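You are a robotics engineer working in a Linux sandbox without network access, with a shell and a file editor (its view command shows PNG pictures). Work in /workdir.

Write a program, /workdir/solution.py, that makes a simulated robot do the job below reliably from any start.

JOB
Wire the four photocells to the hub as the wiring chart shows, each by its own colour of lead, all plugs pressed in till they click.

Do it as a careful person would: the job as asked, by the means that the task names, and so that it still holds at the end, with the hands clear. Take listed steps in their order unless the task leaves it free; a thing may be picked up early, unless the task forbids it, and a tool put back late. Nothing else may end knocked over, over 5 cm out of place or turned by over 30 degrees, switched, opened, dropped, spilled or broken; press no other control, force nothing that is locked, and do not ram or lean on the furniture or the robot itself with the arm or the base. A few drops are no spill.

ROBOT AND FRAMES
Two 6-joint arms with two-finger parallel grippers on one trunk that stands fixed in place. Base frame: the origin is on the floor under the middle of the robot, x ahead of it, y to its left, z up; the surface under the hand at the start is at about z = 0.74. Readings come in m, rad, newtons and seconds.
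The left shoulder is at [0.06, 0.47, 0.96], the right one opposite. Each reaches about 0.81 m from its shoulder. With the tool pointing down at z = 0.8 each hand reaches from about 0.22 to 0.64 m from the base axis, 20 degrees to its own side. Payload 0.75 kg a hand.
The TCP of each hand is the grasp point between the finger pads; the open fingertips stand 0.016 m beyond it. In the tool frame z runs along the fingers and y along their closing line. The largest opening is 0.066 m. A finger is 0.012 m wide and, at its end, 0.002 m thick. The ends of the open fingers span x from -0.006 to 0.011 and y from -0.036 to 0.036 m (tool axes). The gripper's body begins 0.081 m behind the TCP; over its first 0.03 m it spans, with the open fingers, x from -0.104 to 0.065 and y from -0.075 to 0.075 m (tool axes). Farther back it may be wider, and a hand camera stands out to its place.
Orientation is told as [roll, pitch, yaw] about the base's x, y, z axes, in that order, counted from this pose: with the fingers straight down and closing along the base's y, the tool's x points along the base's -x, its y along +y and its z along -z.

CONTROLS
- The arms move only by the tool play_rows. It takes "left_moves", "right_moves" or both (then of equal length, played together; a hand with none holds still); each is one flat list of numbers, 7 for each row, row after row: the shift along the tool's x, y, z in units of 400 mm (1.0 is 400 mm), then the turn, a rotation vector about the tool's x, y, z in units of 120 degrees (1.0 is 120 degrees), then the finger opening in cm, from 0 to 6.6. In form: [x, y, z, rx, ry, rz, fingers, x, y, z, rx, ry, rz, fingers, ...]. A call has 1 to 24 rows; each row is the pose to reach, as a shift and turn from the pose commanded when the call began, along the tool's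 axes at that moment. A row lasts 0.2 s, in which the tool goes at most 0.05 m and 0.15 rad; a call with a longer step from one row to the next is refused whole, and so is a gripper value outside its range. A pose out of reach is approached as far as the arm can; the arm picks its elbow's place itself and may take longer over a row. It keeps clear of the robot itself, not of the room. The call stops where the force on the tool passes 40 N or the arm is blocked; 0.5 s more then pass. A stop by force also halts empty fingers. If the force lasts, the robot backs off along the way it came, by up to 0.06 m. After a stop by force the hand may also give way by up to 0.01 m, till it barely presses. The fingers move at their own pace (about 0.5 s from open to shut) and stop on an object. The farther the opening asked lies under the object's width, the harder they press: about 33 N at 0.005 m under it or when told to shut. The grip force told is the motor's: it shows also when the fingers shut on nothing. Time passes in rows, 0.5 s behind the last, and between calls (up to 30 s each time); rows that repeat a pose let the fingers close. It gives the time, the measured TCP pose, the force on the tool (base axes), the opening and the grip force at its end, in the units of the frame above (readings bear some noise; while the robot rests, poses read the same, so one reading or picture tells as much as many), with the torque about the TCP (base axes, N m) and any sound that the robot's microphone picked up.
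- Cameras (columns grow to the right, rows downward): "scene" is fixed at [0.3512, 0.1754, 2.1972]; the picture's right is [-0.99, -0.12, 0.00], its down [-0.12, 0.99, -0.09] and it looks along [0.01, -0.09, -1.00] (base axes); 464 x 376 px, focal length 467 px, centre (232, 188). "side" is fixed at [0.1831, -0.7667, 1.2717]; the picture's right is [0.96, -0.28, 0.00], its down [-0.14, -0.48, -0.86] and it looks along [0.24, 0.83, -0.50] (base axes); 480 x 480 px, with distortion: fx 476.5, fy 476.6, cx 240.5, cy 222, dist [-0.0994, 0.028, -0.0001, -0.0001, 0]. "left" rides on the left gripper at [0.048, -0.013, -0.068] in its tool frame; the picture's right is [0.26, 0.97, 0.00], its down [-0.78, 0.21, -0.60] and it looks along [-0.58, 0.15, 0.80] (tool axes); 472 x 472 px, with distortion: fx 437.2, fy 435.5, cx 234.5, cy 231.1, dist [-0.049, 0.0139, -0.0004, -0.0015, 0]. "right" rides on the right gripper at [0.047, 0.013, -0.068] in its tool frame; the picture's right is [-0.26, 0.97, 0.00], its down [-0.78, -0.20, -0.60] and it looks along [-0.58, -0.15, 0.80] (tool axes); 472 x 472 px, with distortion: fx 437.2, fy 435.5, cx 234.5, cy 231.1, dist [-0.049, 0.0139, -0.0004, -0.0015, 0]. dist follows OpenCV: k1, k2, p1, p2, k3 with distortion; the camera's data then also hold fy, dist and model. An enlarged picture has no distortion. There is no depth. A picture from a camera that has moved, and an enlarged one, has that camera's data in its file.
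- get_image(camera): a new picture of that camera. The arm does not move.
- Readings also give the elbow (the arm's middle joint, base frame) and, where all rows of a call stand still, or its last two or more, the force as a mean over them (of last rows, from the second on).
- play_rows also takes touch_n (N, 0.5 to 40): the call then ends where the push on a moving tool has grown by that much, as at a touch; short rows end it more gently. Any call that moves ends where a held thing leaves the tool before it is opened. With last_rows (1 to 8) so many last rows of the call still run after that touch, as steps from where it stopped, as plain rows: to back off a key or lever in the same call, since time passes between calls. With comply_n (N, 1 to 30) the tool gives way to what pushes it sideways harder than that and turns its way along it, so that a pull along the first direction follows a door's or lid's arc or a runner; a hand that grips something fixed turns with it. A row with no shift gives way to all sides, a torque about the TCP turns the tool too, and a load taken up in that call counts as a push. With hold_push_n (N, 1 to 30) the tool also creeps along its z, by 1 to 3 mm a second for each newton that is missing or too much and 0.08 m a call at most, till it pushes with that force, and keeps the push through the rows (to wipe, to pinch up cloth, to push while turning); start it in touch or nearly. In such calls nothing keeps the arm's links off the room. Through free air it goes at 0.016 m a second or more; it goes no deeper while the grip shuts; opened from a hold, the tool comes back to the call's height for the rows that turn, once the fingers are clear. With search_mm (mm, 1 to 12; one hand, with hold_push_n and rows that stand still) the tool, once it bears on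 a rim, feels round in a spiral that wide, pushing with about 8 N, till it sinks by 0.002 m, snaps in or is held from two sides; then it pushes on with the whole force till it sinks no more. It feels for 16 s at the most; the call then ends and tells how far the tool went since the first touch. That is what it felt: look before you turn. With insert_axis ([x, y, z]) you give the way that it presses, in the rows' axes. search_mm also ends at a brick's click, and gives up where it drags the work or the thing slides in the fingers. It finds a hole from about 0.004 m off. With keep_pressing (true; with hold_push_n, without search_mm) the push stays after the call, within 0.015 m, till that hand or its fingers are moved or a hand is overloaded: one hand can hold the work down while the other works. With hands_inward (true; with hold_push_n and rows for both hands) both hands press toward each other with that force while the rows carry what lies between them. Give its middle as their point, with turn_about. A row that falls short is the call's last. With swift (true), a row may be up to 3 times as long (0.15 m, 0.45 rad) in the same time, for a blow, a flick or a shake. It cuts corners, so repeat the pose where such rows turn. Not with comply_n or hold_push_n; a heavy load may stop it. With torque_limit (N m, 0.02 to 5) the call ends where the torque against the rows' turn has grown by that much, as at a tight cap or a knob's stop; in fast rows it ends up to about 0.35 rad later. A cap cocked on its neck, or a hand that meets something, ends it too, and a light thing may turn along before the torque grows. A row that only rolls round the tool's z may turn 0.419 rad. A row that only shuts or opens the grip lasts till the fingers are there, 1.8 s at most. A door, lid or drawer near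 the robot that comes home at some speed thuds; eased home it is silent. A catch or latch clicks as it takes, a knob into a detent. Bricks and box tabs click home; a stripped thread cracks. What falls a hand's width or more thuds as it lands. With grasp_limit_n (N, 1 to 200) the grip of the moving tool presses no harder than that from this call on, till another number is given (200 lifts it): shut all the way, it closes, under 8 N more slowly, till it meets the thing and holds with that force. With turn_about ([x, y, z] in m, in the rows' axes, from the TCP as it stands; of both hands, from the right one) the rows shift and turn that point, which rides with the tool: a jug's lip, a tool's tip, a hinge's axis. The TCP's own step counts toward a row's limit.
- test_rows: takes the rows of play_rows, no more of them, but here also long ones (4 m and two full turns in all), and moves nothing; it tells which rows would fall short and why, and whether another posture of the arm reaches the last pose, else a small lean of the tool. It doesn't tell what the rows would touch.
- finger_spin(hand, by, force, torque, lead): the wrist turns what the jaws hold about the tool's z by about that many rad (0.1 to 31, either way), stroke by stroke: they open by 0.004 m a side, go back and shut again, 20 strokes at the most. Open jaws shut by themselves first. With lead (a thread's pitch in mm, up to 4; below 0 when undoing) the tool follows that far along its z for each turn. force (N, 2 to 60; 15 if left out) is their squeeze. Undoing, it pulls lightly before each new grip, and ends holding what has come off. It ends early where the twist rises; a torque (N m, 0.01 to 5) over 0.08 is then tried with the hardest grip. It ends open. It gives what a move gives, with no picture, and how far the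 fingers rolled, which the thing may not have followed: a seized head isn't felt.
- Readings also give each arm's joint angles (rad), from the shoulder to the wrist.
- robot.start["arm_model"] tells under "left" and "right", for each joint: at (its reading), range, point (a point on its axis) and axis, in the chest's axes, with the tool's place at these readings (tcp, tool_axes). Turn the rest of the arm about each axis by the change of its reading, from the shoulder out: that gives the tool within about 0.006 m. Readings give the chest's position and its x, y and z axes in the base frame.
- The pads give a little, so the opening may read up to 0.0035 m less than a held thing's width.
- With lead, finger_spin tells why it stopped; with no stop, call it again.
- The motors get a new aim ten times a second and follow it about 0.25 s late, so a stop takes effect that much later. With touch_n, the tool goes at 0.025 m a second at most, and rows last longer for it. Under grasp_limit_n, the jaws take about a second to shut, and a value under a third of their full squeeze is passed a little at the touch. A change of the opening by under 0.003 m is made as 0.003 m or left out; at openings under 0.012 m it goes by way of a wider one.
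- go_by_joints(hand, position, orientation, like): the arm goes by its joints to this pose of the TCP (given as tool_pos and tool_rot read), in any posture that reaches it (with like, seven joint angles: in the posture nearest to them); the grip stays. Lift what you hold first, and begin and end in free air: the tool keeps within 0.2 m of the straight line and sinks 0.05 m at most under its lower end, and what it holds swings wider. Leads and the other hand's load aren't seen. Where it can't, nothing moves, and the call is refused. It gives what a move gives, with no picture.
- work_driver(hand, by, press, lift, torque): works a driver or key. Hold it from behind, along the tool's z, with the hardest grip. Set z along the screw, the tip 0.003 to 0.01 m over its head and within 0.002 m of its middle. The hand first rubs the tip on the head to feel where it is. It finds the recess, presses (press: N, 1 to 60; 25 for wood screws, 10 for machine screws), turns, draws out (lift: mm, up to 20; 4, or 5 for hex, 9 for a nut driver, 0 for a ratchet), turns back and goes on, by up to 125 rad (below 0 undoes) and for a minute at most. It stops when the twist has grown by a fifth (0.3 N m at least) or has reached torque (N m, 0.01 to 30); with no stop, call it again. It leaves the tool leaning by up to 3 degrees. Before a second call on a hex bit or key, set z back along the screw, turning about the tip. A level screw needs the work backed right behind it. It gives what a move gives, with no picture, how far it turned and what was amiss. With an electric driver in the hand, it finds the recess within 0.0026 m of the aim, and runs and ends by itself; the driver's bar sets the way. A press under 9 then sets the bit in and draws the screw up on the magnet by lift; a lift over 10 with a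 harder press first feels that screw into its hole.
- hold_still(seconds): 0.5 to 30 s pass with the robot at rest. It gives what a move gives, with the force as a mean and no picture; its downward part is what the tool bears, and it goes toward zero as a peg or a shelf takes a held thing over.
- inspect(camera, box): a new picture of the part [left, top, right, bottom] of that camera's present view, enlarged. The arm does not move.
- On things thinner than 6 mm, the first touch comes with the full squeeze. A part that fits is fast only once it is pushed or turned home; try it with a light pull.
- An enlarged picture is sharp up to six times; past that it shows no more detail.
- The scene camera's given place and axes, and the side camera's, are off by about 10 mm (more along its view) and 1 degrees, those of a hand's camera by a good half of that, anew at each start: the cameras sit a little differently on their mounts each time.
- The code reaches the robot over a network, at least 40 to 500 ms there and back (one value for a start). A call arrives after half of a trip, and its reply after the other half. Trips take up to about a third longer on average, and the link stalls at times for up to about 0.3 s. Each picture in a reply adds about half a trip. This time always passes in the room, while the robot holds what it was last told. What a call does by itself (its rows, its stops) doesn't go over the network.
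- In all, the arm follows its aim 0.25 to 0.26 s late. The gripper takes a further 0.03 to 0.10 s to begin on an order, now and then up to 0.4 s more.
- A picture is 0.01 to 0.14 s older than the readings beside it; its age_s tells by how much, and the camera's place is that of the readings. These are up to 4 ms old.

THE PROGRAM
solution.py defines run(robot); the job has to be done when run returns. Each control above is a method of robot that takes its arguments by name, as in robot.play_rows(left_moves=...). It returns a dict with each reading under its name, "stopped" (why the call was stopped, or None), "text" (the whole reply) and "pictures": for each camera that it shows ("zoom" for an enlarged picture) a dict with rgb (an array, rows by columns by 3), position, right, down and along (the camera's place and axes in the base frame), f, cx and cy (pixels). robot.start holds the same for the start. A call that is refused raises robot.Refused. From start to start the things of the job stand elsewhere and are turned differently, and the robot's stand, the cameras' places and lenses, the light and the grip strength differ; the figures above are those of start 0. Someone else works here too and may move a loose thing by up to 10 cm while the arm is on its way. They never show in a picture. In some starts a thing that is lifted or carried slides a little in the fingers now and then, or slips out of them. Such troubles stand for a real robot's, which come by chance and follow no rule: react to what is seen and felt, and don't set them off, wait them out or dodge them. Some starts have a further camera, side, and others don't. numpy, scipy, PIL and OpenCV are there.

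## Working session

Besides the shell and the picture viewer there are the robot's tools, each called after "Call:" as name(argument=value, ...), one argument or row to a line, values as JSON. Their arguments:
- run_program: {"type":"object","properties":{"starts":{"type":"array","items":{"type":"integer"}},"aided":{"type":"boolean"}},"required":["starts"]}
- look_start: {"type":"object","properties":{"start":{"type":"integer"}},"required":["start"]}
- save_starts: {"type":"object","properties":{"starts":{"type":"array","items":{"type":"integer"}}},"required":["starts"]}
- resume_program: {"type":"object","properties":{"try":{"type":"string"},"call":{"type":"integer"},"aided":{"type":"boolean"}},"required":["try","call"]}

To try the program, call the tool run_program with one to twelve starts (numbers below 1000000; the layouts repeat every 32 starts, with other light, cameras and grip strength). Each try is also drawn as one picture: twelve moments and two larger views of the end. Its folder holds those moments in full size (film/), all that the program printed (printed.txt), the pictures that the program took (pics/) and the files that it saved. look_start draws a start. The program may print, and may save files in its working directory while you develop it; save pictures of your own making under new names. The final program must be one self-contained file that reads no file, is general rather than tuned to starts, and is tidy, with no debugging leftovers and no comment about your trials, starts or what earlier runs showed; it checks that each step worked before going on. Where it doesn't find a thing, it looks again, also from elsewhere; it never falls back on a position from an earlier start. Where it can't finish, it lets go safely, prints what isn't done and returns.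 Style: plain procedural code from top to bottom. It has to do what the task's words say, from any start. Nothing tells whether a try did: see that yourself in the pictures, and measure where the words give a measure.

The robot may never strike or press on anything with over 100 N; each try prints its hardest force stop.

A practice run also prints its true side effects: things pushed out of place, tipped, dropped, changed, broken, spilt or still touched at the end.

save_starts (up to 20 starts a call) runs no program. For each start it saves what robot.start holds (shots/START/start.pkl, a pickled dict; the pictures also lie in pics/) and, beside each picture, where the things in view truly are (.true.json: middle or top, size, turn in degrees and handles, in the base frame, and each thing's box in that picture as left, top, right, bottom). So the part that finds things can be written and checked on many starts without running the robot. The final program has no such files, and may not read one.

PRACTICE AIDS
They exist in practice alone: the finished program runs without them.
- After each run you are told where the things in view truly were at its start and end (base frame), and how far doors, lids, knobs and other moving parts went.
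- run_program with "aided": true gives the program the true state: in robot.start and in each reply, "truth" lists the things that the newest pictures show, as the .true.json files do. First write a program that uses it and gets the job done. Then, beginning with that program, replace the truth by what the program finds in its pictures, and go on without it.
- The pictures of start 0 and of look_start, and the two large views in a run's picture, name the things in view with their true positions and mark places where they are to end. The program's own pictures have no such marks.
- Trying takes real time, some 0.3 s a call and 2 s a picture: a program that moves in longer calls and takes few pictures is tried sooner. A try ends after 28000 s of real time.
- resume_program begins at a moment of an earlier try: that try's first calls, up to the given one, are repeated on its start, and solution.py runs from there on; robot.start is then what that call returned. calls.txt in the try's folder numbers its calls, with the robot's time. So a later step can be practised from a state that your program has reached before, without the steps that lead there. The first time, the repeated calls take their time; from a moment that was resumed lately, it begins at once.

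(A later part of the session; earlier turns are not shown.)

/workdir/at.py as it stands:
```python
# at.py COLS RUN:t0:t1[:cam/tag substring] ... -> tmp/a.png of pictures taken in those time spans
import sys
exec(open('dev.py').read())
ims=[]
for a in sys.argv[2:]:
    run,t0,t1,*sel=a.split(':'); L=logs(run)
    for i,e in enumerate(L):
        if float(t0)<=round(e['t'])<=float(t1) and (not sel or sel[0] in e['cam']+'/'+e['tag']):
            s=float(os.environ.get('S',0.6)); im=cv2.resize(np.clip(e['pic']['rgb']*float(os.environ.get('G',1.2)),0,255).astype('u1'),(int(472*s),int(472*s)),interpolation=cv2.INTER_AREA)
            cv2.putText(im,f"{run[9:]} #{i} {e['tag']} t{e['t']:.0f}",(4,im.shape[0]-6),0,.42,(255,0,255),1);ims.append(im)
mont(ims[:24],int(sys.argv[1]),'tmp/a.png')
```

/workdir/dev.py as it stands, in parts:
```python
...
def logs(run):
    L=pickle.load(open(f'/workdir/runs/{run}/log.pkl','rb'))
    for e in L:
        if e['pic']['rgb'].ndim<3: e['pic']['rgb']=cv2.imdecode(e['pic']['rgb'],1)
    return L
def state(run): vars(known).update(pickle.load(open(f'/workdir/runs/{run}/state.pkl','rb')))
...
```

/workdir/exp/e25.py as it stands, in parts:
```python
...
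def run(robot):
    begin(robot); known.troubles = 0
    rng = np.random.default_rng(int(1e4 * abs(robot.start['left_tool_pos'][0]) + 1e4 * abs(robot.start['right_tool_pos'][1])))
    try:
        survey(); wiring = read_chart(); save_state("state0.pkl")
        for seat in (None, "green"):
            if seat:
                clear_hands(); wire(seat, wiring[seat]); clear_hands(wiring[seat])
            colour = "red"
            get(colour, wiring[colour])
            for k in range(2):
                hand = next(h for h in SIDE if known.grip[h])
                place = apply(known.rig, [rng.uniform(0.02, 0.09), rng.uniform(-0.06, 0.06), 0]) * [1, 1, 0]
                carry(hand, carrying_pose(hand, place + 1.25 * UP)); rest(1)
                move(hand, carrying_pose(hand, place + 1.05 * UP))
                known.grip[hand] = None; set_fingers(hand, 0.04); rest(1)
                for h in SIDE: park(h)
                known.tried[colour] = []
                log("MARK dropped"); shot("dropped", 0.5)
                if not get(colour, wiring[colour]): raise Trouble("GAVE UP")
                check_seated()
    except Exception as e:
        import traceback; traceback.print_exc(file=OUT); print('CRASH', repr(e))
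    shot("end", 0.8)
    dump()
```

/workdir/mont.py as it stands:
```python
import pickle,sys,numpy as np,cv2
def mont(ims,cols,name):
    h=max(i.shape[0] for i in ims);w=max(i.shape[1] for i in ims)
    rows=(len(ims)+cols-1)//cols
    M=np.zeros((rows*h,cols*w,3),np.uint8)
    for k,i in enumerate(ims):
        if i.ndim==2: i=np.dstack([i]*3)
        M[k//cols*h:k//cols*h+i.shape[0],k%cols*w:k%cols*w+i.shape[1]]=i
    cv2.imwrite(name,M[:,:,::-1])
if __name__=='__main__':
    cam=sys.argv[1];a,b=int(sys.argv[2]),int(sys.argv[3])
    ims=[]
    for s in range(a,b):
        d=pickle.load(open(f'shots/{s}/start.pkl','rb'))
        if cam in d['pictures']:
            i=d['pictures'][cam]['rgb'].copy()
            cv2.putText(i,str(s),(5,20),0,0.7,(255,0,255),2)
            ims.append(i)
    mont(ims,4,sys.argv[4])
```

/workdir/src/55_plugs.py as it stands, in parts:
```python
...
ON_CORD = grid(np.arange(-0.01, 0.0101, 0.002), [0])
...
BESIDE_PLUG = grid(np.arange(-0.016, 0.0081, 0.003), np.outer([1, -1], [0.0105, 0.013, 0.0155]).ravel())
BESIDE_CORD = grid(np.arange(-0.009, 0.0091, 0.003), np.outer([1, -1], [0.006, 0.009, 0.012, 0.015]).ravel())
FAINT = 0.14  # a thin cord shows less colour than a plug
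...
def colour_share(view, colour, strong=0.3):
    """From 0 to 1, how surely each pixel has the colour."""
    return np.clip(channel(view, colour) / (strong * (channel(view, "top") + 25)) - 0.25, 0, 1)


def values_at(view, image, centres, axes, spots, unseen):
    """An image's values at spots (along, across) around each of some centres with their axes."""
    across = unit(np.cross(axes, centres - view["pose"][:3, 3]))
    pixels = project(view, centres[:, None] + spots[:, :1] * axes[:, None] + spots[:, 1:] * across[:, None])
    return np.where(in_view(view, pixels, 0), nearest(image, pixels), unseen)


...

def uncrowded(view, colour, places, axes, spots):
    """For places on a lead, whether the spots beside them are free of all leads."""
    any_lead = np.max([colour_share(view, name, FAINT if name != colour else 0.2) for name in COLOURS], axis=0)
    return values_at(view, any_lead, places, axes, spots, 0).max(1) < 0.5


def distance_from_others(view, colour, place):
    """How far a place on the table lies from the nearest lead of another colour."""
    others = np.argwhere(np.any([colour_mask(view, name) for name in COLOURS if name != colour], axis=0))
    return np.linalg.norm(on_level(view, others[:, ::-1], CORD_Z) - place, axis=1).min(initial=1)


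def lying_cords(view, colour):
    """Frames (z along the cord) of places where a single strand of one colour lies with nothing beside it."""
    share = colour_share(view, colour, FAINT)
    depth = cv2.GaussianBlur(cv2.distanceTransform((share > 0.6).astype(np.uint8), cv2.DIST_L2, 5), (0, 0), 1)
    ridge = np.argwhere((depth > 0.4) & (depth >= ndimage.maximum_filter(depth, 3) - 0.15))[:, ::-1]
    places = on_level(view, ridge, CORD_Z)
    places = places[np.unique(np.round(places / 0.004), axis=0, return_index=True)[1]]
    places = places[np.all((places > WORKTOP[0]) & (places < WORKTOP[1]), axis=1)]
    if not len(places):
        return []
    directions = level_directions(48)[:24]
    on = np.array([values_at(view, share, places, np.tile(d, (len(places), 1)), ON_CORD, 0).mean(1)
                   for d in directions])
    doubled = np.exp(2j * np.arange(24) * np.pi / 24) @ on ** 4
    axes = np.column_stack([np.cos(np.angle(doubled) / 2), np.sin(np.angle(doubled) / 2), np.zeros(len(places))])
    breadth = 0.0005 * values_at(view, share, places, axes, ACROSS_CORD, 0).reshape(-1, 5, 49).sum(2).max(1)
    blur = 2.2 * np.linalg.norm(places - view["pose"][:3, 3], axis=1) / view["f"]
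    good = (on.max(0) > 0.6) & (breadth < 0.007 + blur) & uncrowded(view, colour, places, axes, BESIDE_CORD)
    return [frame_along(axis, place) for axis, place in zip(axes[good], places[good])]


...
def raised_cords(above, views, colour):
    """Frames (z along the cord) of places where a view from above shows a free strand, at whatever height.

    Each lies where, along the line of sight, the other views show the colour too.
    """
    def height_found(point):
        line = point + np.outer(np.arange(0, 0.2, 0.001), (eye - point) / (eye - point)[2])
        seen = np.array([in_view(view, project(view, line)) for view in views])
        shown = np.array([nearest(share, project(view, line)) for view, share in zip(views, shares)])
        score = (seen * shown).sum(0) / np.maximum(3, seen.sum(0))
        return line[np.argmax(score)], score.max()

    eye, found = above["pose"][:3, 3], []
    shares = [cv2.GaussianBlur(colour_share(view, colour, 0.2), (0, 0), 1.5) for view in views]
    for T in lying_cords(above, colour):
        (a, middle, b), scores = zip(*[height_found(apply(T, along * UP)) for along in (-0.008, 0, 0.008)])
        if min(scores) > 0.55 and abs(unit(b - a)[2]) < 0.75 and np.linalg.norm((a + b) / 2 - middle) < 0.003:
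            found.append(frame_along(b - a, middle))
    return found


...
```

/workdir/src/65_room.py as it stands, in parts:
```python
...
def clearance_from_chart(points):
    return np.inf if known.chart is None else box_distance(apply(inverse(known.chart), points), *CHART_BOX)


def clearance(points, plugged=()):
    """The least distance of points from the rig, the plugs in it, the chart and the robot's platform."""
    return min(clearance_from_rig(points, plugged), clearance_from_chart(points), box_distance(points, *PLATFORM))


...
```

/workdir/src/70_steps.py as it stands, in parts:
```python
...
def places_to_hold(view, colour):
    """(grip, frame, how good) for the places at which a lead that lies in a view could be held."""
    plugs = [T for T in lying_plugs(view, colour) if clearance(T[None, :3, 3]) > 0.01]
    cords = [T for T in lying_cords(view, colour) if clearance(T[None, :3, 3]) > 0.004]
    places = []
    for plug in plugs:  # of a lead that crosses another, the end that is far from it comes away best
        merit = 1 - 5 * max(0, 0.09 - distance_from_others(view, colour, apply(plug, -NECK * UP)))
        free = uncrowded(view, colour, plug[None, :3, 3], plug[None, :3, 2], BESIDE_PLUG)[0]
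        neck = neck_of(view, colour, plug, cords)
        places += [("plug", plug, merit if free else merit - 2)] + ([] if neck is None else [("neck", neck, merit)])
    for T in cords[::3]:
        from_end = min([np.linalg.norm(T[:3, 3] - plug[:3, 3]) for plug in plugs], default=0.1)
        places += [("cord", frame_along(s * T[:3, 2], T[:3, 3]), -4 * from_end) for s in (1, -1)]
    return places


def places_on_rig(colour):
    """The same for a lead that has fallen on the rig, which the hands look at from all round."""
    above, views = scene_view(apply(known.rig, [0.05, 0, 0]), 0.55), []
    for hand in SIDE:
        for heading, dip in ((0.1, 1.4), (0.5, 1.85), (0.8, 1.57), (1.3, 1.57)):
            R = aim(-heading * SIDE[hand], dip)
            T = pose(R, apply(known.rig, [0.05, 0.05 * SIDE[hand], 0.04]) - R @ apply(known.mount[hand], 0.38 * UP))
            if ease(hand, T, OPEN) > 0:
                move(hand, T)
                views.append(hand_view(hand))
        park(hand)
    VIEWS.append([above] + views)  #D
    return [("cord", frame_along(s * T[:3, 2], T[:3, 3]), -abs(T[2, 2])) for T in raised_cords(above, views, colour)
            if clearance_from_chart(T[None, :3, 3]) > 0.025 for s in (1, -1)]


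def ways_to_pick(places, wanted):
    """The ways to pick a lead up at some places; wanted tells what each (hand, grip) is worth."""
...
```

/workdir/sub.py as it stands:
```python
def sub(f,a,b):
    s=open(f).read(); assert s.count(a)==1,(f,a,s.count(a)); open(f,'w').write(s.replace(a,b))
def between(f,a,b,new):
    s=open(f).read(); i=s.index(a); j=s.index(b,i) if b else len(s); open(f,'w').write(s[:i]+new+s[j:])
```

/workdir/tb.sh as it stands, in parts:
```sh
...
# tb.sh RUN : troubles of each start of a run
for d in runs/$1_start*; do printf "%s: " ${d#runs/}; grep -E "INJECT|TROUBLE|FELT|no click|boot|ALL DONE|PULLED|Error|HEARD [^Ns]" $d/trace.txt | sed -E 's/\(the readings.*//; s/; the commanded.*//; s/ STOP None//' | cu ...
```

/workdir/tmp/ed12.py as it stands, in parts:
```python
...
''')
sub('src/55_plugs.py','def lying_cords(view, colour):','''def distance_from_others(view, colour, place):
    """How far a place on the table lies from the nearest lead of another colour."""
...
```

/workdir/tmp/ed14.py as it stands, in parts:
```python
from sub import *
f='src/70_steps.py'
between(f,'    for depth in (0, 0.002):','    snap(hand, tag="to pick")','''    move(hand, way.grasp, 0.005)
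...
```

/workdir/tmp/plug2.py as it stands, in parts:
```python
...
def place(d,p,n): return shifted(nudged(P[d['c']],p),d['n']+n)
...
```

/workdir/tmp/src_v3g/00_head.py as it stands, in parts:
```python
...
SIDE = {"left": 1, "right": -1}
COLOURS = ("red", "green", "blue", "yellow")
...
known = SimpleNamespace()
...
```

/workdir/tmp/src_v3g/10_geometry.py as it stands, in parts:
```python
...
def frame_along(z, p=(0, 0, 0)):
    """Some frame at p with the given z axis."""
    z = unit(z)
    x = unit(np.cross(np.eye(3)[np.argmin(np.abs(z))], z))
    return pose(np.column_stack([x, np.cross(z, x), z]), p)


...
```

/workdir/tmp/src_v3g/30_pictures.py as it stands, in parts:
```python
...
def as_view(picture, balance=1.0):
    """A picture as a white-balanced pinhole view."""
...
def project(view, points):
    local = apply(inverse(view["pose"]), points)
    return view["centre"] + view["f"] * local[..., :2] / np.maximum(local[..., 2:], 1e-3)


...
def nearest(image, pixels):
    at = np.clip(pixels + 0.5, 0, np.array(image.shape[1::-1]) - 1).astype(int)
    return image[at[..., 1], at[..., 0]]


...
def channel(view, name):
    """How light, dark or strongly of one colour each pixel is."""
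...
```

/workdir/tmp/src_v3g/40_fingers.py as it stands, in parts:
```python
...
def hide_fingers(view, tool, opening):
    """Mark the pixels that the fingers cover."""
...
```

Call:
run_program(
  starts=[8,9,12,13],
  aided=true,
)

```text
start 8: the program ran to its end; ended at 813 s after 476 calls; force stops 0; side effects: green cell lead is still touched; red cell lead is still touched; picture: runs/053_start8/film.png
truly, at the start (base frame, m): yellow lead middle [0.333, -0.386, 0.743]; yellow plug middle [0.217, -0.342, 0.746], turned -102.0 degrees; yellow plug middle [0.203, -0.385, 0.746], turned -99.0 degrees; green lead middle [0.454, 0.213, 0.743]; green plug middle [0.326, 0.217, 0.746], turned -81.0 degrees; green plug middle [0.333, 0.17, 0.746], turned -81.0 degrees; blue lead middle [0.499, 0.364, 0.743]; blue plug middle [0.371, 0.361, 0.746], turned -78.0 degrees; blue plug middle [0.381, 0.314, 0.746], turned -78.0 degrees; red lead middle [0.35, -0.285, 0.743]; red plug middle [0.223, -0.241, 0.746], turned -107.0 degrees; red plug middle [0.231, -0.286, 0.746], turned -100.0 degrees; wiring chart middle [0.662, -0.061, 0.873], turned -93.0 degrees
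truly, at the end (base frame, m): yellow lead middle [0.335, -0.39, 0.743]; yellow plug middle [0.216, -0.342, 0.747], turned -100.0 degrees; yellow plug middle [0.207, -0.386, 0.747], turned -104.0 degrees; green lead middle [0.386, 0.02, 0.922]; green plug middle [0.351, 0.073, 0.803], turned -107.0 degrees; green plug middle [0.461, 0.017, 0.838], turned -67.0 degrees; blue lead middle [0.499, 0.364, 0.743]; blue plug middle [0.371, 0.361, 0.746], turned -78.0 degrees; blue plug middle [0.381, 0.314, 0.746], turned -78.0 degrees; red lead middle [0.403, 0.008, 0.942]; red plug middle [0.394, -0.014, 0.864], turned -135.0 degrees; red plug middle [0.414, 0.005, 0.799], turned -172.0 degrees; wiring chart middle [0.662, -0.061, 0.873], turned -93.0 degrees

start 9: the program ran to its end; ended at 974 s after 588 calls; force stops 0; side effects: red cell lead is still touched; picture: runs/053_start9/film.png
truly, at the start (base frame, m): yellow lead middle [0.434, -0.446, 0.743]; yellow plug middle [0.332, -0.369, 0.746], turned -116.0 degrees; yellow plug middle [0.311, -0.413, 0.746], turned -116.0 degrees; green lead middle [0.491, 0.339, 0.743]; green plug middle [0.363, 0.332, 0.746], turned -76.0 degrees; green plug middle [0.375, 0.285, 0.746], turned -76.0 degrees; blue lead middle [0.369, 0.353, 0.743]; blue plug middle [0.273, 0.365, 0.746], turned -125.0 degrees; blue plug middle [0.246, 0.325, 0.746], turned -125.0 degrees; red lead middle [0.433, -0.188, 0.743]; red plug middle [0.315, -0.241, 0.746], turned -52.0 degrees; red plug middle [0.345, -0.279, 0.746], turned -52.0 degrees; wiring chart middle [0.658, -0.029, 0.873], turned -93.0 degrees
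truly, at the end (base frame, m): yellow lead middle [0.434, -0.446, 0.743]; yellow plug middle [0.332, -0.369, 0.746], turned -116.0 degrees; yellow plug middle [0.311, -0.413, 0.746], turned -116.0 degrees; green lead middle [0.411, 0.119, 0.847]; green plug middle [0.462, 0.067, 0.837], turned 68.0 degrees; green plug middle [0.35, 0.125, 0.801], turned 117.0 degrees; blue lead middle [0.372, 0.348, 0.743]; blue plug middle [0.273, 0.364, 0.747], turned -125.0 degrees; blue plug middle [0.246, 0.325, 0.747], turned -125.0 degrees; red lead middle [0.362, 0.306, 1.245]; red plug middle [0.379, 0.31, 1.231], turned 153.0 degrees; red plug middle [0.384, 0.298, 1.061], turned 174.0 degrees; wiring chart middle [0.658, -0.029, 0.873], turned -93.0 degrees

start 12: the program ran to its end; ended at 556 s after 311 calls; force stops 0; side effects: none; picture: runs/053_start12/film.png
truly, at the start (base frame, m): yellow lead middle [0.414, -0.465, 0.743]; yellow plug middle [0.301, -0.405, 0.746], turned -107.0 degrees; yellow plug middle [0.287, -0.451, 0.746], turned -107.0 degrees; green lead middle [0.4, 0.259, 0.743]; green plug middle [0.277, 0.222, 0.746], turned -63.0 degrees; green plug middle [0.299, 0.18, 0.746], turned -63.0 degrees; blue lead middle [0.44, 0.421, 0.743]; blue plug middle [0.317, 0.387, 0.746], turned -63.0 degrees; blue plug middle [0.338, 0.344, 0.746], turned -63.0 degrees; red lead middle [0.396, -0.264, 0.743]; red plug middle [0.269, -0.26, 0.746], turned -81.0 degrees; red plug middle [0.276, -0.307, 0.746], turned -81.0 degrees; wiring chart middle [0.653, -0.105, 0.873], turned -98.0 degrees
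truly, at the end (base frame, m): yellow lead middle [0.414, -0.465, 0.743]; yellow plug middle [0.301, -0.405, 0.746], turned -107.0 degrees; yellow plug middle [0.287, -0.451, 0.746], turned -107.0 degrees; green lead middle [0.4, 0.259, 0.743]; green plug middle [0.277, 0.222, 0.746], turned -63.0 degrees; green plug middle [0.299, 0.18, 0.746], turned -63.0 degrees; blue lead middle [0.44, 0.421, 0.743]; blue plug middle [0.317, 0.387, 0.746], turned -63.0 degrees; blue plug middle [0.338, 0.344, 0.746], turned -63.0 degrees; red lead middle [0.456, -0.066, 0.801]; red plug middle [0.397, 0.003, 0.755], turned -125.0 degrees; red plug middle [0.426, -0.073, 0.756], turned 145.0 degrees; short belt module middle [0.275, -0.87, 0.747], turned -91.0 degrees; long belt module middle [0.185, -0.885, 0.747], turned -88.0 degrees; long belt module middle [0.365, -0.885, 0.747], turned -91.0 degrees
truly, parts that move: door turns from 0 (shut) to 100 (open) degrees: 0 at the start, 0 to 0 on the way, 0 at the end
CRASH Trouble('GAVE UP')

start 13: the program ran to its end; ended at 1170 s after 615 calls; force stops 0; side effects: none; picture: runs/053_start13/film.png
truly, at the start (base frame, m): yellow lead middle [0.376, -0.386, 0.743]; yellow plug middle [0.288, -0.293, 0.746], turned -125.0 degrees; yellow plug middle [0.26, -0.333, 0.746], turned -125.0 degrees; green lead middle [0.44, 0.215, 0.743]; green plug middle [0.338, 0.268, 0.746], turned -128.0 degrees; green plug middle [0.309, 0.23, 0.746], turned -128.0 degrees; blue lead middle [0.542, 0.32, 0.743]; blue plug middle [0.435, 0.39, 0.746], turned -112.0 degrees; blue plug middle [0.417, 0.345, 0.746], turned -112.0 degrees; red lead middle [0.398, -0.16, 0.743]; red plug middle [0.267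, -0.166, 0.746], turned -69.0 degrees; red plug middle [0.284, -0.211, 0.746], turned -69.0 degrees; wiring chart middle [0.683, -0.03, 0.873], turned -94.0 degrees
truly, at the end (base frame, m): yellow lead middle [0.376, -0.386, 0.743]; yellow plug middle [0.288, -0.293, 0.746], turned -125.0 degrees; yellow plug middle [0.26, -0.333, 0.746], turned -125.0 degrees; green lead middle [0.43, 0.037, 0.839]; green plug middle [0.512, 0.067, 0.837], turned 109.0 degrees; green plug middle [0.4, 0.125, 0.803], turned 86.0 degrees; blue lead middle [0.542, 0.32, 0.743]; blue plug middle [0.435, 0.39, 0.747], turned -112.0 degrees; blue plug middle [0.417, 0.345, 0.746], turned -112.0 degrees; red lead middle [0.443, -0.01, 0.788]; red plug middle [0.478, 0.071, 0.755], turned -141.0 degrees; red plug middle [0.492, -0.039, 0.755], turned -45.0 degrees; short belt module middle [0.325, -0.77, 0.747], turned -91.0 degrees; long belt module middle [0.235, -0.785, 0.747], turned -88.0 degrees; long belt module middle [0.415, -0.785, 0.747], turned -91.0 degrees; short belt module middle [0.235, -0.885, 0.747], turned -88.0 degrees
CRASH Trouble('GAVE UP')
```

```bash
cd /workdir && for d in runs/053_start*; do echo "== $d"; awk '/MARK dropped/{p=1} /STEP/{p=0} p' $d/trace.txt | grep -E "MARK|pick (l|r)|TROUBLE|GOT|FELT|pop|PULLED" | awk '!(/pick/ && $0==last){print} {last=$0}' | sed -E 's/\(the readings.*//' | cut -c1-125; done; S=0.62 PYTHONPATH=$PYTHONPATH:. python at.py 5 053_start8:0:999:dropped 053_start9:0:999:dropped 053_start12:0:999:dropped 053_start13:0:1200:dropped 053_start8:0:1200:end
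```

```text
== runs/053_start12
165 MARK dropped
227 pick left cord [0.5758 0.6902 0.7425] [-0.9766 -0.215  -0.    ] 0.251
231 TROUBLE the red lead is no longer where it was
302 pick left cord [0.6003 0.5998 0.7425] [-0.9446 -0.3281 -0.    ] 0.313
306 TROUBLE the red lead is no longer where it was
377 pick left cord [0.4901 0.7081 0.7425] [-0.9407 -0.3393 -0.    ] 0.6
381 TROUBLE the red lead is no longer where it was
470 TROUBLE the red lead is nowhere to be picked up
552 TROUBLE the red lead is nowhere to be picked up
== runs/053_start13
168 MARK dropped
168 pick left cord [0.5136 0.262  0.7425] [0.945 0.327 0.   ] 0.6
181 pick left cord [0.502  0.2577 0.7425] [0.7751 0.6318 0.    ] 0.6
216 GOT {'left': 'cord', 'right': None} 0
240 MARK dropped
274 pick left cord [0.4469 0.0201 0.7625] [ 0.8005 -0.3245  0.5039] 0.207
286 pick left cord [0.4469 0.0201 0.7625] [ 0.8005 -0.3245  0.5039] 0.207
321 GOT {'left': 'cord', 'right': None} 0
680 MARK dropped
716 pick right cord [ 0.4378 -0.0644  0.7855] [0.9912 0.1323 0.    ] 1.0
728 pick right cord [ 0.4378 -0.0644  0.7855] [0.9912 0.1323 0.    ] 1.0
781 GOT {'left': None, 'right': 'cord'} 0
806 MARK dropped
880 TROUBLE the red lead is nowhere to be picked up
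937 pick left cord [0.5264 0.633  0.7425] [-0.9832 -0.1825 -0.    ] 0.6
941 TROUBLE the red lead is no longer where it was
1005 pick left cord [0.6179 0.7067 0.7425] [0.3878 0.9217 0.    ] 0.354
1012 TROUBLE the red lead is no longer where it was
1078 pick left cord [0.5501 0.629  0.7425] [ 0.9992 -0.0404  0.    ] 0.6
1087 TROUBLE the red lead is no longer where it was
1156 pick left cord [0.5563 0.7354 0.7425] [-0.9515 -0.3077 -0.    ] 0.227
1160 TROUBLE the red lead is no longer where it was
== runs/053_start8
127 MARK dropped
127 pick right cord [ 0.2745 -0.1157  0.7425] [-0.0865 -0.9963 -0.    ] 0.583
138 TROUBLE the red lead is no longer where it was
147 pick right cord [ 0.2745 -0.1157  0.7425] [-0.0872 -0.9962 -0.    ] 0.582
158 TROUBLE the red lead is no longer where it was
198 pick right cord [ 0.2876 -0.0948  0.7715] [-0.3809 -0.9246 -0.    ] 1.0
203 pick right cord [ 0.2876 -0.0948  0.7715] [-0.3809 -0.9246 -0.    ] 1.0
231 GOT {'left': None, 'right': 'cord'} 2
252 MARK dropped
278 pick right cord [ 0.498  -0.0239  0.8075] [0.3657 0.9307 0.    ] 0.918
285 pick right cord [ 0.498  -0.0239  0.8075] [0.3657 0.9307 0.    ] 0.918
317 GOT {'left': None, 'right': 'cord'} 0
597 MARK dropped
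626 pick right cord [0.3954 0.0014 0.8015] [-0.6541  0.668  -0.3549] 0.642
632 pick right cord [0.3954 0.0014 0.8015] [-0.6541  0.668  -0.3549] 0.642
683 GOT {'left': None, 'right': 'cord'} 0
703 MARK dropped
731 pick right cord [ 0.3296 -0.0696  0.8015] [0.219  0.9442 0.246 ] 0.754
737 pick right cord [ 0.3296 -0.0696  0.8015] [0.219  0.9442 0.246 ] 0.754
762 FELT [('right', array([ 0.3195, -0.067 ,  0.9889]), array([ 0.3282, -0.0711,  1.28  ]), [1.9, 4.1, -2.1])]
774 FELT [('right', array([0.3407, 0.0313, 1.0375]), array([0.3246, 0.0401, 1.28  ]), [2.6, 1.2, 0.2])]
784 FELT [('right', array([ 0.3098, -0.1028,  0.9034]), array([ 0.3149, -0.1357,  0.8916]), [-2.1, 2.4, -1.3])]
787 FELT [('right', array([ 0.3088, -0.0915,  0.9388]), array([ 0.3098, -0.1028,  1.28  ]), [1.6, 5.4, -0.4])]
794 FELT [('right', array([ 0.2718, -0.0452,  0.9439]), array([ 0.2284, -0.0232,  0.9569]), [-0.1, -1.8, -2.6])]
798 FELT [('right', array([ 0.2969, -0.0546,  0.9883]), array([ 0.2718, -0.0452,  1.28  ]), [4.3, 2.8, -0.1])]
811 FELT [('right', array([ 0.3885, -0.0197,  1.0202]), array([ 0.407 , -0.0287,  1.28  ]), [0.0, 2.4, 0.6])]
811 TROUBLE a cord holds the right hand back
== runs/053_start9
142 MARK dropped
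142 pick left cord [0.4045 0.2171 0.7425] [0.5597 0.8287 0.    ] 0.6
152 pick left cord [0.4017 0.2137 0.7425] [0.567  0.8237 0.    ] 0.552
181 GOT {'left': 'cord', 'right': None} 0
203 MARK dropped
235 pick left cord [0.3609 0.1859 0.7765] [ 0.8443  0.5321 -0.063 ] 0.937
243 pick left cord [0.3609 0.1859 0.7765] [ 0.8443  0.5321 -0.063 ] 0.937
274 GOT {'left': 'cord', 'right': None} 0
778 MARK dropped
812 pick left cord [0.4376 0.1815 0.8145] [-0.3717 -0.8849 -0.2805] 0.719
817 pick left cord [0.4376 0.1815 0.8145] [-0.3717 -0.8849 -0.2805] 0.719
866 GOT {'left': 'cord', 'right': None} 0
886 MARK dropped
920 pick left cord [0.3924 0.1881 0.8055] [-0.8524  0.4801 -0.2071] 0.793
924 pick left cord [0.3924 0.1881 0.8055] [-0.8524  0.4801 -0.2071] 0.793
973 GOT {'left': 'cord', 'right': None} 0
```

View /workdir/tmp/a.png

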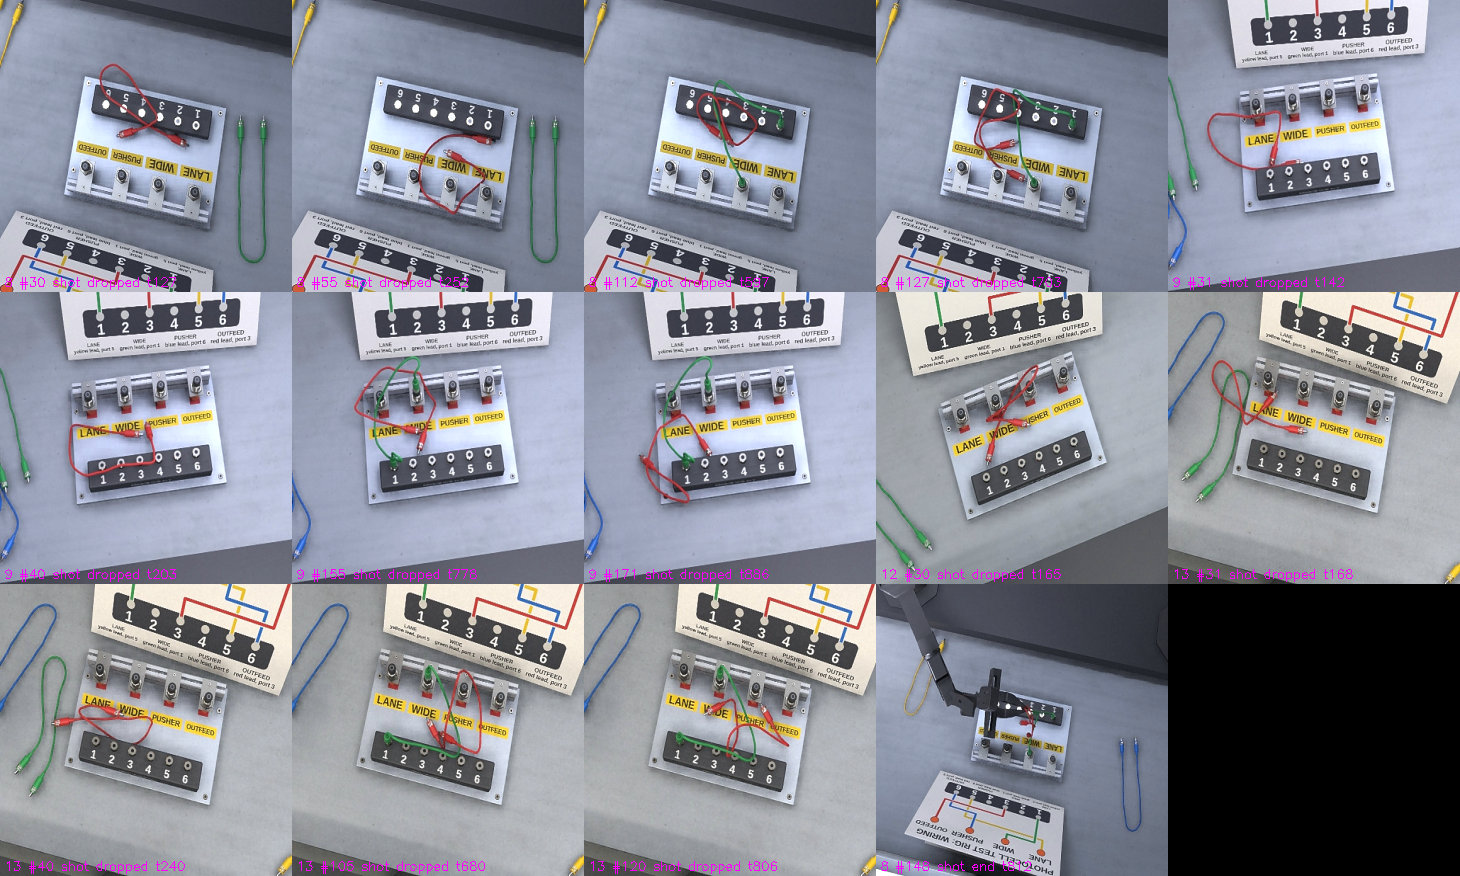

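```bash
cd /workdir; cat > tmp/ph.py <<'E'
exec(open('dev.py').read())
ims=[]
for run,t0,t1 in (('053_start12',195,232),('053_start13',905,942)):
    state(run); L=logs(run)
    for e in L:
        if t0<=e['t']<=t1 and e['cam']=='left':
            h='left'; v=as_view(e['pic'],known.balance[h]); v['pose']=e['tool'][h]@known.mount[h]; hide_fingers(v,e['tool'][h],e['width'][h])
            P=[p for p in places_to_hold(v,'red') if p[1][1,3]>0.45]
            if P:
                im=np.clip(v['rgb'],0,255).astype('u1').copy()
                for g,T,m in P: cv2.circle(im,tuple(project(v,T[:3,3]).astype(int)),6,(0,255,255),1)
                ims.append(im); px=project(v,P[0][1][:3,3]).astype(int); print(run,e['t'],len(P),v['rgb'][px[1],px[0]],nearest(channel(v,'red tint'),px))
mont([cv2.resize(i,(400,400)) for i in ims[:4]],4,'tmp/a.png')
E
PYTHONPATH=$PYTHONPATH:. python tmp/ph.py; cat tmp/rc.py
```

```text
053_start12 207.8 4 [91.4615 68.     57.1852] 24.159718
053_start12 210.4 4 [101.9744  76.      64.8099] 24.164385
053_start13 921.2 2 [54.321  37.1775 30.2344] 26.216667
053_start13 923.5 4 [56.2963 38.1823 30.2344] 24.234674
exec(open('dev.py').read())
import sys
run=sys.argv[1]; state(run)
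views=pickle.load(open(f'runs/{run}/views.pkl','rb'))
if isinstance(views[0],list): views=views[int(sys.argv[2])]
views=[{k:(v[k].astype('f4') if k=='rgb' else v[k]) for k in v if k in ('rgb','f','centre','pose','hidden')} for v in views]
ims=[np.clip(v['rgb']*1.2,0,255).astype('u1') for v in views]
for c in COLOURS:
    t=time.time(); R=raised_cords(views[0],views[1:],c)
    ways=ways_to_pick([("cord",frame_along(s*T[:3,2],T[:3,3]),-abs(T[2,2])) for T in R for s in (1,-1)],{(h,'cord'):0 for h in SIDE})
    print(c,len(lying_cords(views[0],c)),len(R),len(ways),round(time.time()-t,1),[round(T[2,3],3) for T in R][::3])
    for v,im in zip(views,ims):
        for T in R:
            a,b=project(v,apply(T,[[0,0,-.003],[0,0,.003]])); cv2.line(im,tuple(a.round().astype(int)),tuple(b.round().astype(int)),(255,0,255),1)
mont([cv2.resize(i,(472,472),interpolation=cv2.INTER_AREA) for i in ims[:1]+ims[1::3]][:3],3,'tmp/a.png')
```

View /workdir/tmp/a.png

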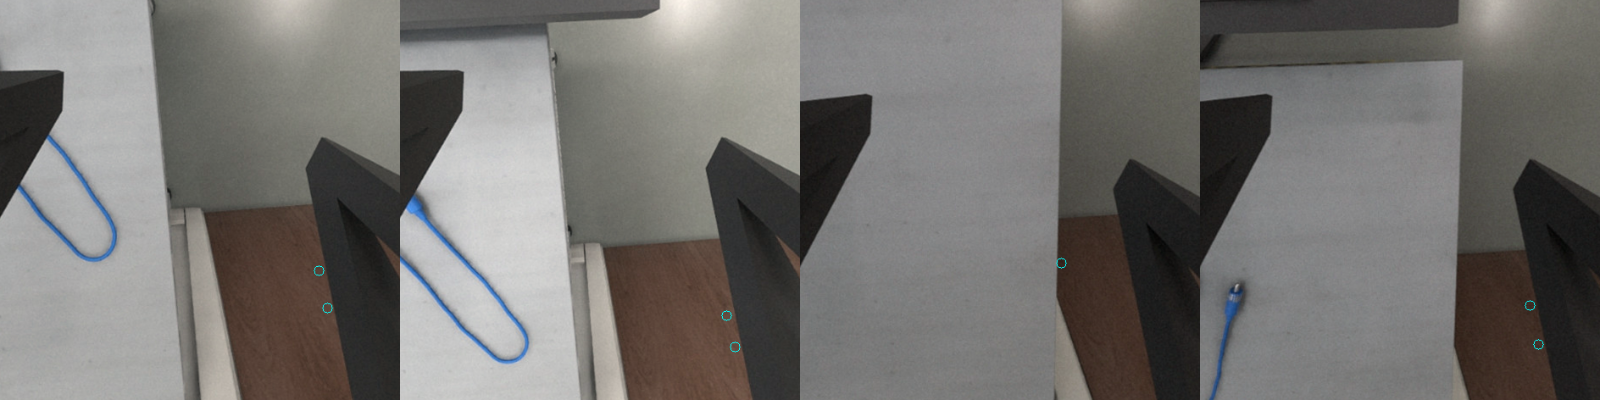

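```bash
cd /workdir && cat > tmp/ct.py <<'E'
exec(open('dev.py').read())
def contrast(v,c,Ts):
    P=np.array([T[:3,3] for T in Ts]); A=np.array([T[:3,2] for T in Ts]); t=channel(v,c+' tint')
    return values_at(v,t,P,A,ON_CORD,0).mean(1)-np.median(values_at(v,t,P,A,BESIDE_CORD,0),axis=1)
for run in sorted(glob.glob('runs/041_start*'))+sorted(glob.glob('runs/048_start*')):
    run=run[5:]; state(run); L=logs(run); out={}
    sc=[e for e in L if e['cam']=='scene' and e['tag']=='' and not e['seated']][3:6]
    for e in sc:
        v=as_view(e['pic'],known.balance['scene']); v['pose']=known.scene_error@v['pose']
        for c in COLOURS:
            Ts=[T for T in lying_cords(v,c) if clearance(T[None,:3,3])>0.02]
            if Ts: out.setdefault(c,[]).extend(contrast(v,c,Ts))
    print(run,{c:np.percentile(x,[2,20,50]).round().astype(int).tolist() for c,x in out.items()})
for run,t0,t1 in (('053_start12',195,380),('053_start13',905,1160)):
    state(run); L=logs(run); x=[]
    for e in L:
        if t0<=e['t']<=t1 and e['cam']=='left':
            h='left'; v=as_view(e['pic'],known.balance[h]); v['pose']=e['tool'][h]@known.mount[h]; hide_fingers(v,e['tool'][h],e['width'][h])
            Ts=[T for T in lying_cords(v,'red') if T[1,3]>0.45]
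            if Ts: x.extend(contrast(v,'red',Ts))
    print('phantom',np.percentile(x,[50,90,100]).round())
E
PYTHONPATH=$PYTHONPATH:. python tmp/ct.py
```

```text
041_start115 {'red': [73, 83, 87], 'green': [38, 45, 50], 'yellow': [45, 55, 58], 'blue': [86, 93, 97]}
041_start44 {'red': [72, 81, 87], 'green': [43, 47, 51], 'yellow': [52, 63, 72], 'blue': [65, 87, 91]}
041_start45 {'red': [86, 92, 96], 'green': [42, 47, 53], 'blue': [73, 88, 94], 'yellow': [60, 64, 66]}
041_start68 {'red': [83, 92, 99], 'green': [43, 48, 53], 'blue': [81, 88, 93], 'yellow': [50, 59, 72]}
041_start70 {'red': [91, 96, 102], 'green': [38, 49, 54], 'blue': [78, 83, 87], 'yellow': [57, 67, 70]}
041_start74 {'red': [69, 75, 88], 'green': [41, 46, 48], 'yellow': [47, 55, 65], 'blue': [55, 80, 84]}
041_start75 {'red': [72, 80, 87], 'yellow': [50, 52, 54], 'green': [42, 46, 48], 'blue': [79, 86, 88]}
041_start83 {'red': [70, 79, 85], 'green': [36, 43, 48], 'blue': [73, 83, 87], 'yellow': [44, 52, 55]}
041_start94 {'red': [80, 87, 92], 'green': [37, 44, 48], 'yellow': [43, 49, 58], 'blue': [67, 81, 84]}
041_start95 {'red': [86, 93, 97], 'green': [37, 45, 50], 'yellow': [61, 65, 69], 'blue': [71, 81, 84]}
048_start0 {'red': [74, 93, 99], 'green': [44, 52, 56], 'blue': [91, 100, 102]}
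048_start1 {'red': [60, 77, 82], 'green': [35, 43, 47], 'blue': [75, 82, 85], 'yellow': [45, 48, 52]}
048_start2 {'red': [72, 80, 85], 'green': [37, 46, 49], 'blue': [71, 75, 78], 'yellow': [49, 53, 56]}
048_start3 {'red': [71, 79, 84], 'green': [41, 47, 49], 'yellow': [50, 53, 56], 'blue': [71, 79, 82]}
048_start5 {'red': [93, 93, 98], 'green': [37, 44, 47], 'blue': [67, 77, 85], 'yellow': [52, 62, 66]}
048_start7 {'red': [89, 94, 98], 'green': [39, 46, 51], 'blue': [70, 84, 91]}
phantom [15. 16. 17.]
phantom [16. 19. 20.]
```

```bash
cd /workdir && cat > tmp/ed15.py <<'E'
from sub import *
f='src/55_plugs.py'
between(f,'def uncrowded(view, colour, places, axes, spots):','def distance_from_others(','''def uncrowded(view, colour, frames, spots):
    """For frames on a lead (z along it), whether the spots beside them are free of all leads."""
    any_lead = np.max([colour_share(view, name, FAINT if name != colour else 0.2) for name in COLOURS], axis=0)
    frames = np.reshape(frames, (-1, 4, 4))
    return values_at(view, any_lead, frames[:, :3, 3], frames[:, :3, 2], spots, 0).max(1) < 0.5


''')
sub(f,'''def lying_cords(view, colour):
    """Frames (z along the cord) of places where a single strand of one colour lies with nothing beside it."""
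    share = colour_share(view, colour, FAINT)
''','''def lying_cords(view, colour):
    """Frames (z along the cord) of places where a single strand of one colour lies, as if on the table."""
    share, tint = colour_share(view, colour, FAINT), channel(view, colour + " tint")
''')
sub(f,'''    good = (on.max(0) > 0.6) & (breadth < 0.007 + blur) & uncrowded(view, colour, places, axes, BESIDE_CORD)
''','''    contrast = (values_at(view, tint, places, axes, ON_CORD, 0).mean(1)
                - np.median(values_at(view, tint, places, axes, BESIDE_CORD, 0), axis=1))
    good = (on.max(0) > 0.6) & (breadth < 0.007 + blur) & (contrast > 27)
''')
sub(f,'shows a free strand, at whatever height.','shows a single strand, at whatever height.')
f='src/70_steps.py'
sub(f,'''    cords = [T for T in lying_cords(view, colour) if clearance(T[None, :3, 3]) > 0.004]
''','''    cords = [T for T in lying_cords(view, colour) if clearance(T[None, :3, 3]) > 0.004]
    cords = [T for T, free in zip(cords, uncrowded(view, colour, cords, BESIDE_CORD)) if free]
''')
sub(f,'uncrowded(view, colour, plug[None, :3, 3], plug[None, :3, 2], BESIDE_PLUG)[0]','uncrowded(view, colour, [plug], BESIDE_PLUG)[0]')
sub(f,'''    return [("cord", frame_along(s * T[:3, 2], T[:3, 3]), -abs(T[2, 2])) for T in raised_cords(above, views, colour)
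            if clearance_from_chart(T[None, :3, 3]) > 0.025 for s in (1, -1)]
''','''    cords = [T for T in raised_cords(above, views, colour) if clearance_from_chart(T[None, :3, 3]) > 0.025]
    return [("cord", frame_along(s * T[:3, 2], T[:3, 3]), free - abs(T[2, 2]))
            for T, free in zip(cords, uncrowded(above, colour, cords, BESIDE_CORD)) for s in (1, -1)]
''')
E
PYTHONPATH=$PYTHONPATH:. python tmp/ed15.py; cat > tmp/rc2.py <<'E'
exec(open('dev.py').read())
import sys
ims=[]
for a in sys.argv[1:]:
    run,t0=a.split(':'); state(run); L=logs(run)
    i=[i for i,e in enumerate(L) if e['t']>=float(t0)-1 and e['cam']=='scene' and L[i+1]['cam']=='left'][0]
    above=as_view(L[i]['pic'],known.balance['scene']); above['pose']=known.scene_error@above['pose']; known.seated=L[i]['seated']; views=[]
    for e in L[i+1:i+9]:
        h=e['cam']
        if h=='scene' or e['t']>L[i]['t']+40 or e['tag'] or (views and h=='left' and last=='right'): break
        v=as_view(e['pic'],known.balance[h]); v['pose']=e['tool'][h]@known.mount[h]; hide_fingers(v,e['tool'][h],e['width'][h]); views.append(v); last=h
    c='red'; R=[T for T in raised_cords(above,views,c) if clearance_from_chart(T[None,:3,3])>0.025]
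    ways=ways_to_pick([("cord",frame_along(s*T[:3,2],T[:3,3]),f-abs(T[2,2])) for T,f in zip(R,uncrowded(above,c,R,BESIDE_CORD)) for s in (1,-1)],{(h,'cord'):0 for h in SIDE})
    print(a,len(views),'cords',len(lying_cords(above,c)),'raised',len(R),'ways',len(ways),[(w.hand,round(w.rating,2),w.place[:3,3].round(3).tolist()) for w in sorted(ways,key=lambda w:-w.rating)[:2]])
    for v in (above,views[2]):
        im=np.clip(v['rgb']*1.1,0,255).astype('u1').copy()
        if v is above:
            for T in lying_cords(above,c): cv2.circle(im,tuple(project(v,T[:3,3]).round().astype(int)),1,(0,255,255),-1)
        for T in R: cv2.circle(im,tuple(project(v,T[:3,3]).round().astype(int)),2,(0,0,255),-1)
        for w in ways: cv2.circle(im,tuple(project(v,w.place[:3,3]).round().astype(int)),4,(255,0,255),1)
        ims.append(cv2.resize(im,(472,472),interpolation=cv2.INTER_AREA))
mont(ims,4,'tmp/a.png')
E
PYTHONPATH=$PYTHONPATH:. python tmp/rc2.py 053_start12:165 053_start13:806
```

```text
Traceback (most recent call last):
  File "/workdir/tmp/rc2.py", line 6, in <module>
    i=[i for i,e in enumerate(L) if e['t']>=float(t0)-1 and e['cam']=='scene' and L[i+1]['cam']=='left'][0]
                                                                                  ~^^^^^
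IndexError: list index out of range
```

View /workdir/tmp/a.png

```text
The path /workdir/tmp/a.png does not exist. Please provide a valid path.
```

```bash
cd /workdir && sed -i 's/i=\[i for i,e in enumerate(L) if/i=[i for i,e in enumerate(L[:-1]) if/' tmp/rc2.py; PYTHONPATH=$PYTHONPATH:. python tmp/rc2.py 053_start12:165 053_start13:806
```

```text
053_start12:165 7 cords 47 raised 2 ways 4 [('right', np.float64(0.32), [0.454, -0.104, 0.86]), ('right', np.float64(0.32), [0.454, -0.104, 0.86])]
053_start13:806 6 cords 76 raised 12 ways 25 [('right', np.float64(0.18), [0.444, -0.018, 0.831]), ('right', np.float64(0.18), [0.445, -0.021, 0.83])]
```

View /workdir/tmp/a.png

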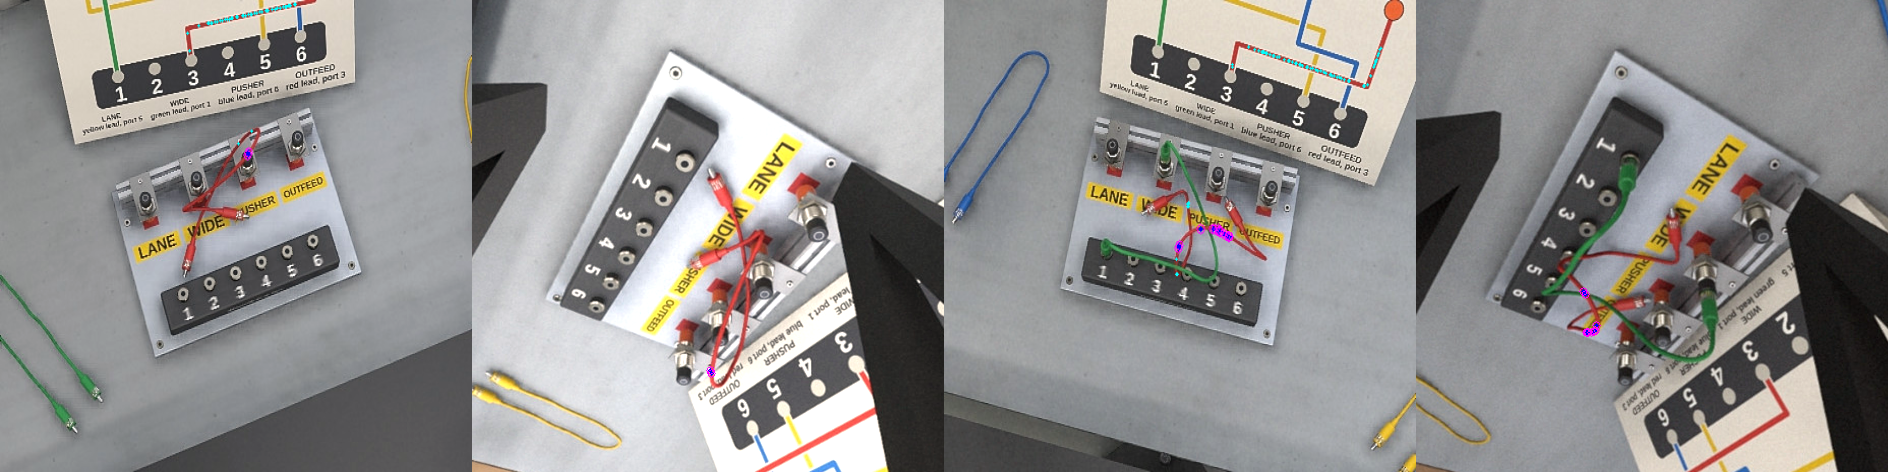

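```bash
cd /workdir && cat > tmp/ed16.py <<'E'
from sub import *
f='src/55_plugs.py'
sub(f,'''def lying_cords(view, colour):
    """Frames (z along the cord) of places where a single strand of one colour lies, as if on the table."""
''','''def lying_cords(view, colour, strands):
    """Frames (z along the cord) of places where at most so many strands of a colour lie, as if on the table."""
''')
sub(f,'(breadth < 0.007 + blur)','(breadth < 0.002 + 0.005 * strands + blur)')
sub(f,'shows a single strand, at whatever height.','shows a cord, at whatever height.')
sub(f,'for T in lying_cords(above, colour):','for T in lying_cords(above, colour, 2):')
sub('src/70_steps.py','lying_cords(view, colour) if','lying_cords(view, colour, 1) if')
E
PYTHONPATH=$PYTHONPATH:. python tmp/ed16.py; sed -i 's/lying_cords(above,c)/lying_cords(above,c,2)/g' tmp/rc2.py; PYTHONPATH=$PYTHONPATH:. python tmp/rc2.py 053_start12:165 053_start13:806; sed -i 's/colour = "red"/colour = "yellow" if robot.start["left_tool_pos"][0] * 1e4 % 2 < 1 else "red"/' exp/e25.py; ./build.sh exp/e25.py
```

```text
053_start12:165 7 cords 118 raised 41 ways 61 [('right', np.float64(0.6), [0.459, -0.112, 0.859]), ('right', np.float64(0.6), [0.459, -0.112, 0.859])]
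053_start13:806 6 cords 153 raised 54 ways 73 [('left', np.float64(0.27), [0.425, 0.018, 0.838]), ('left', np.float64(0.25), [0.421, 0.02, 0.836])]
2207 solution.py
```

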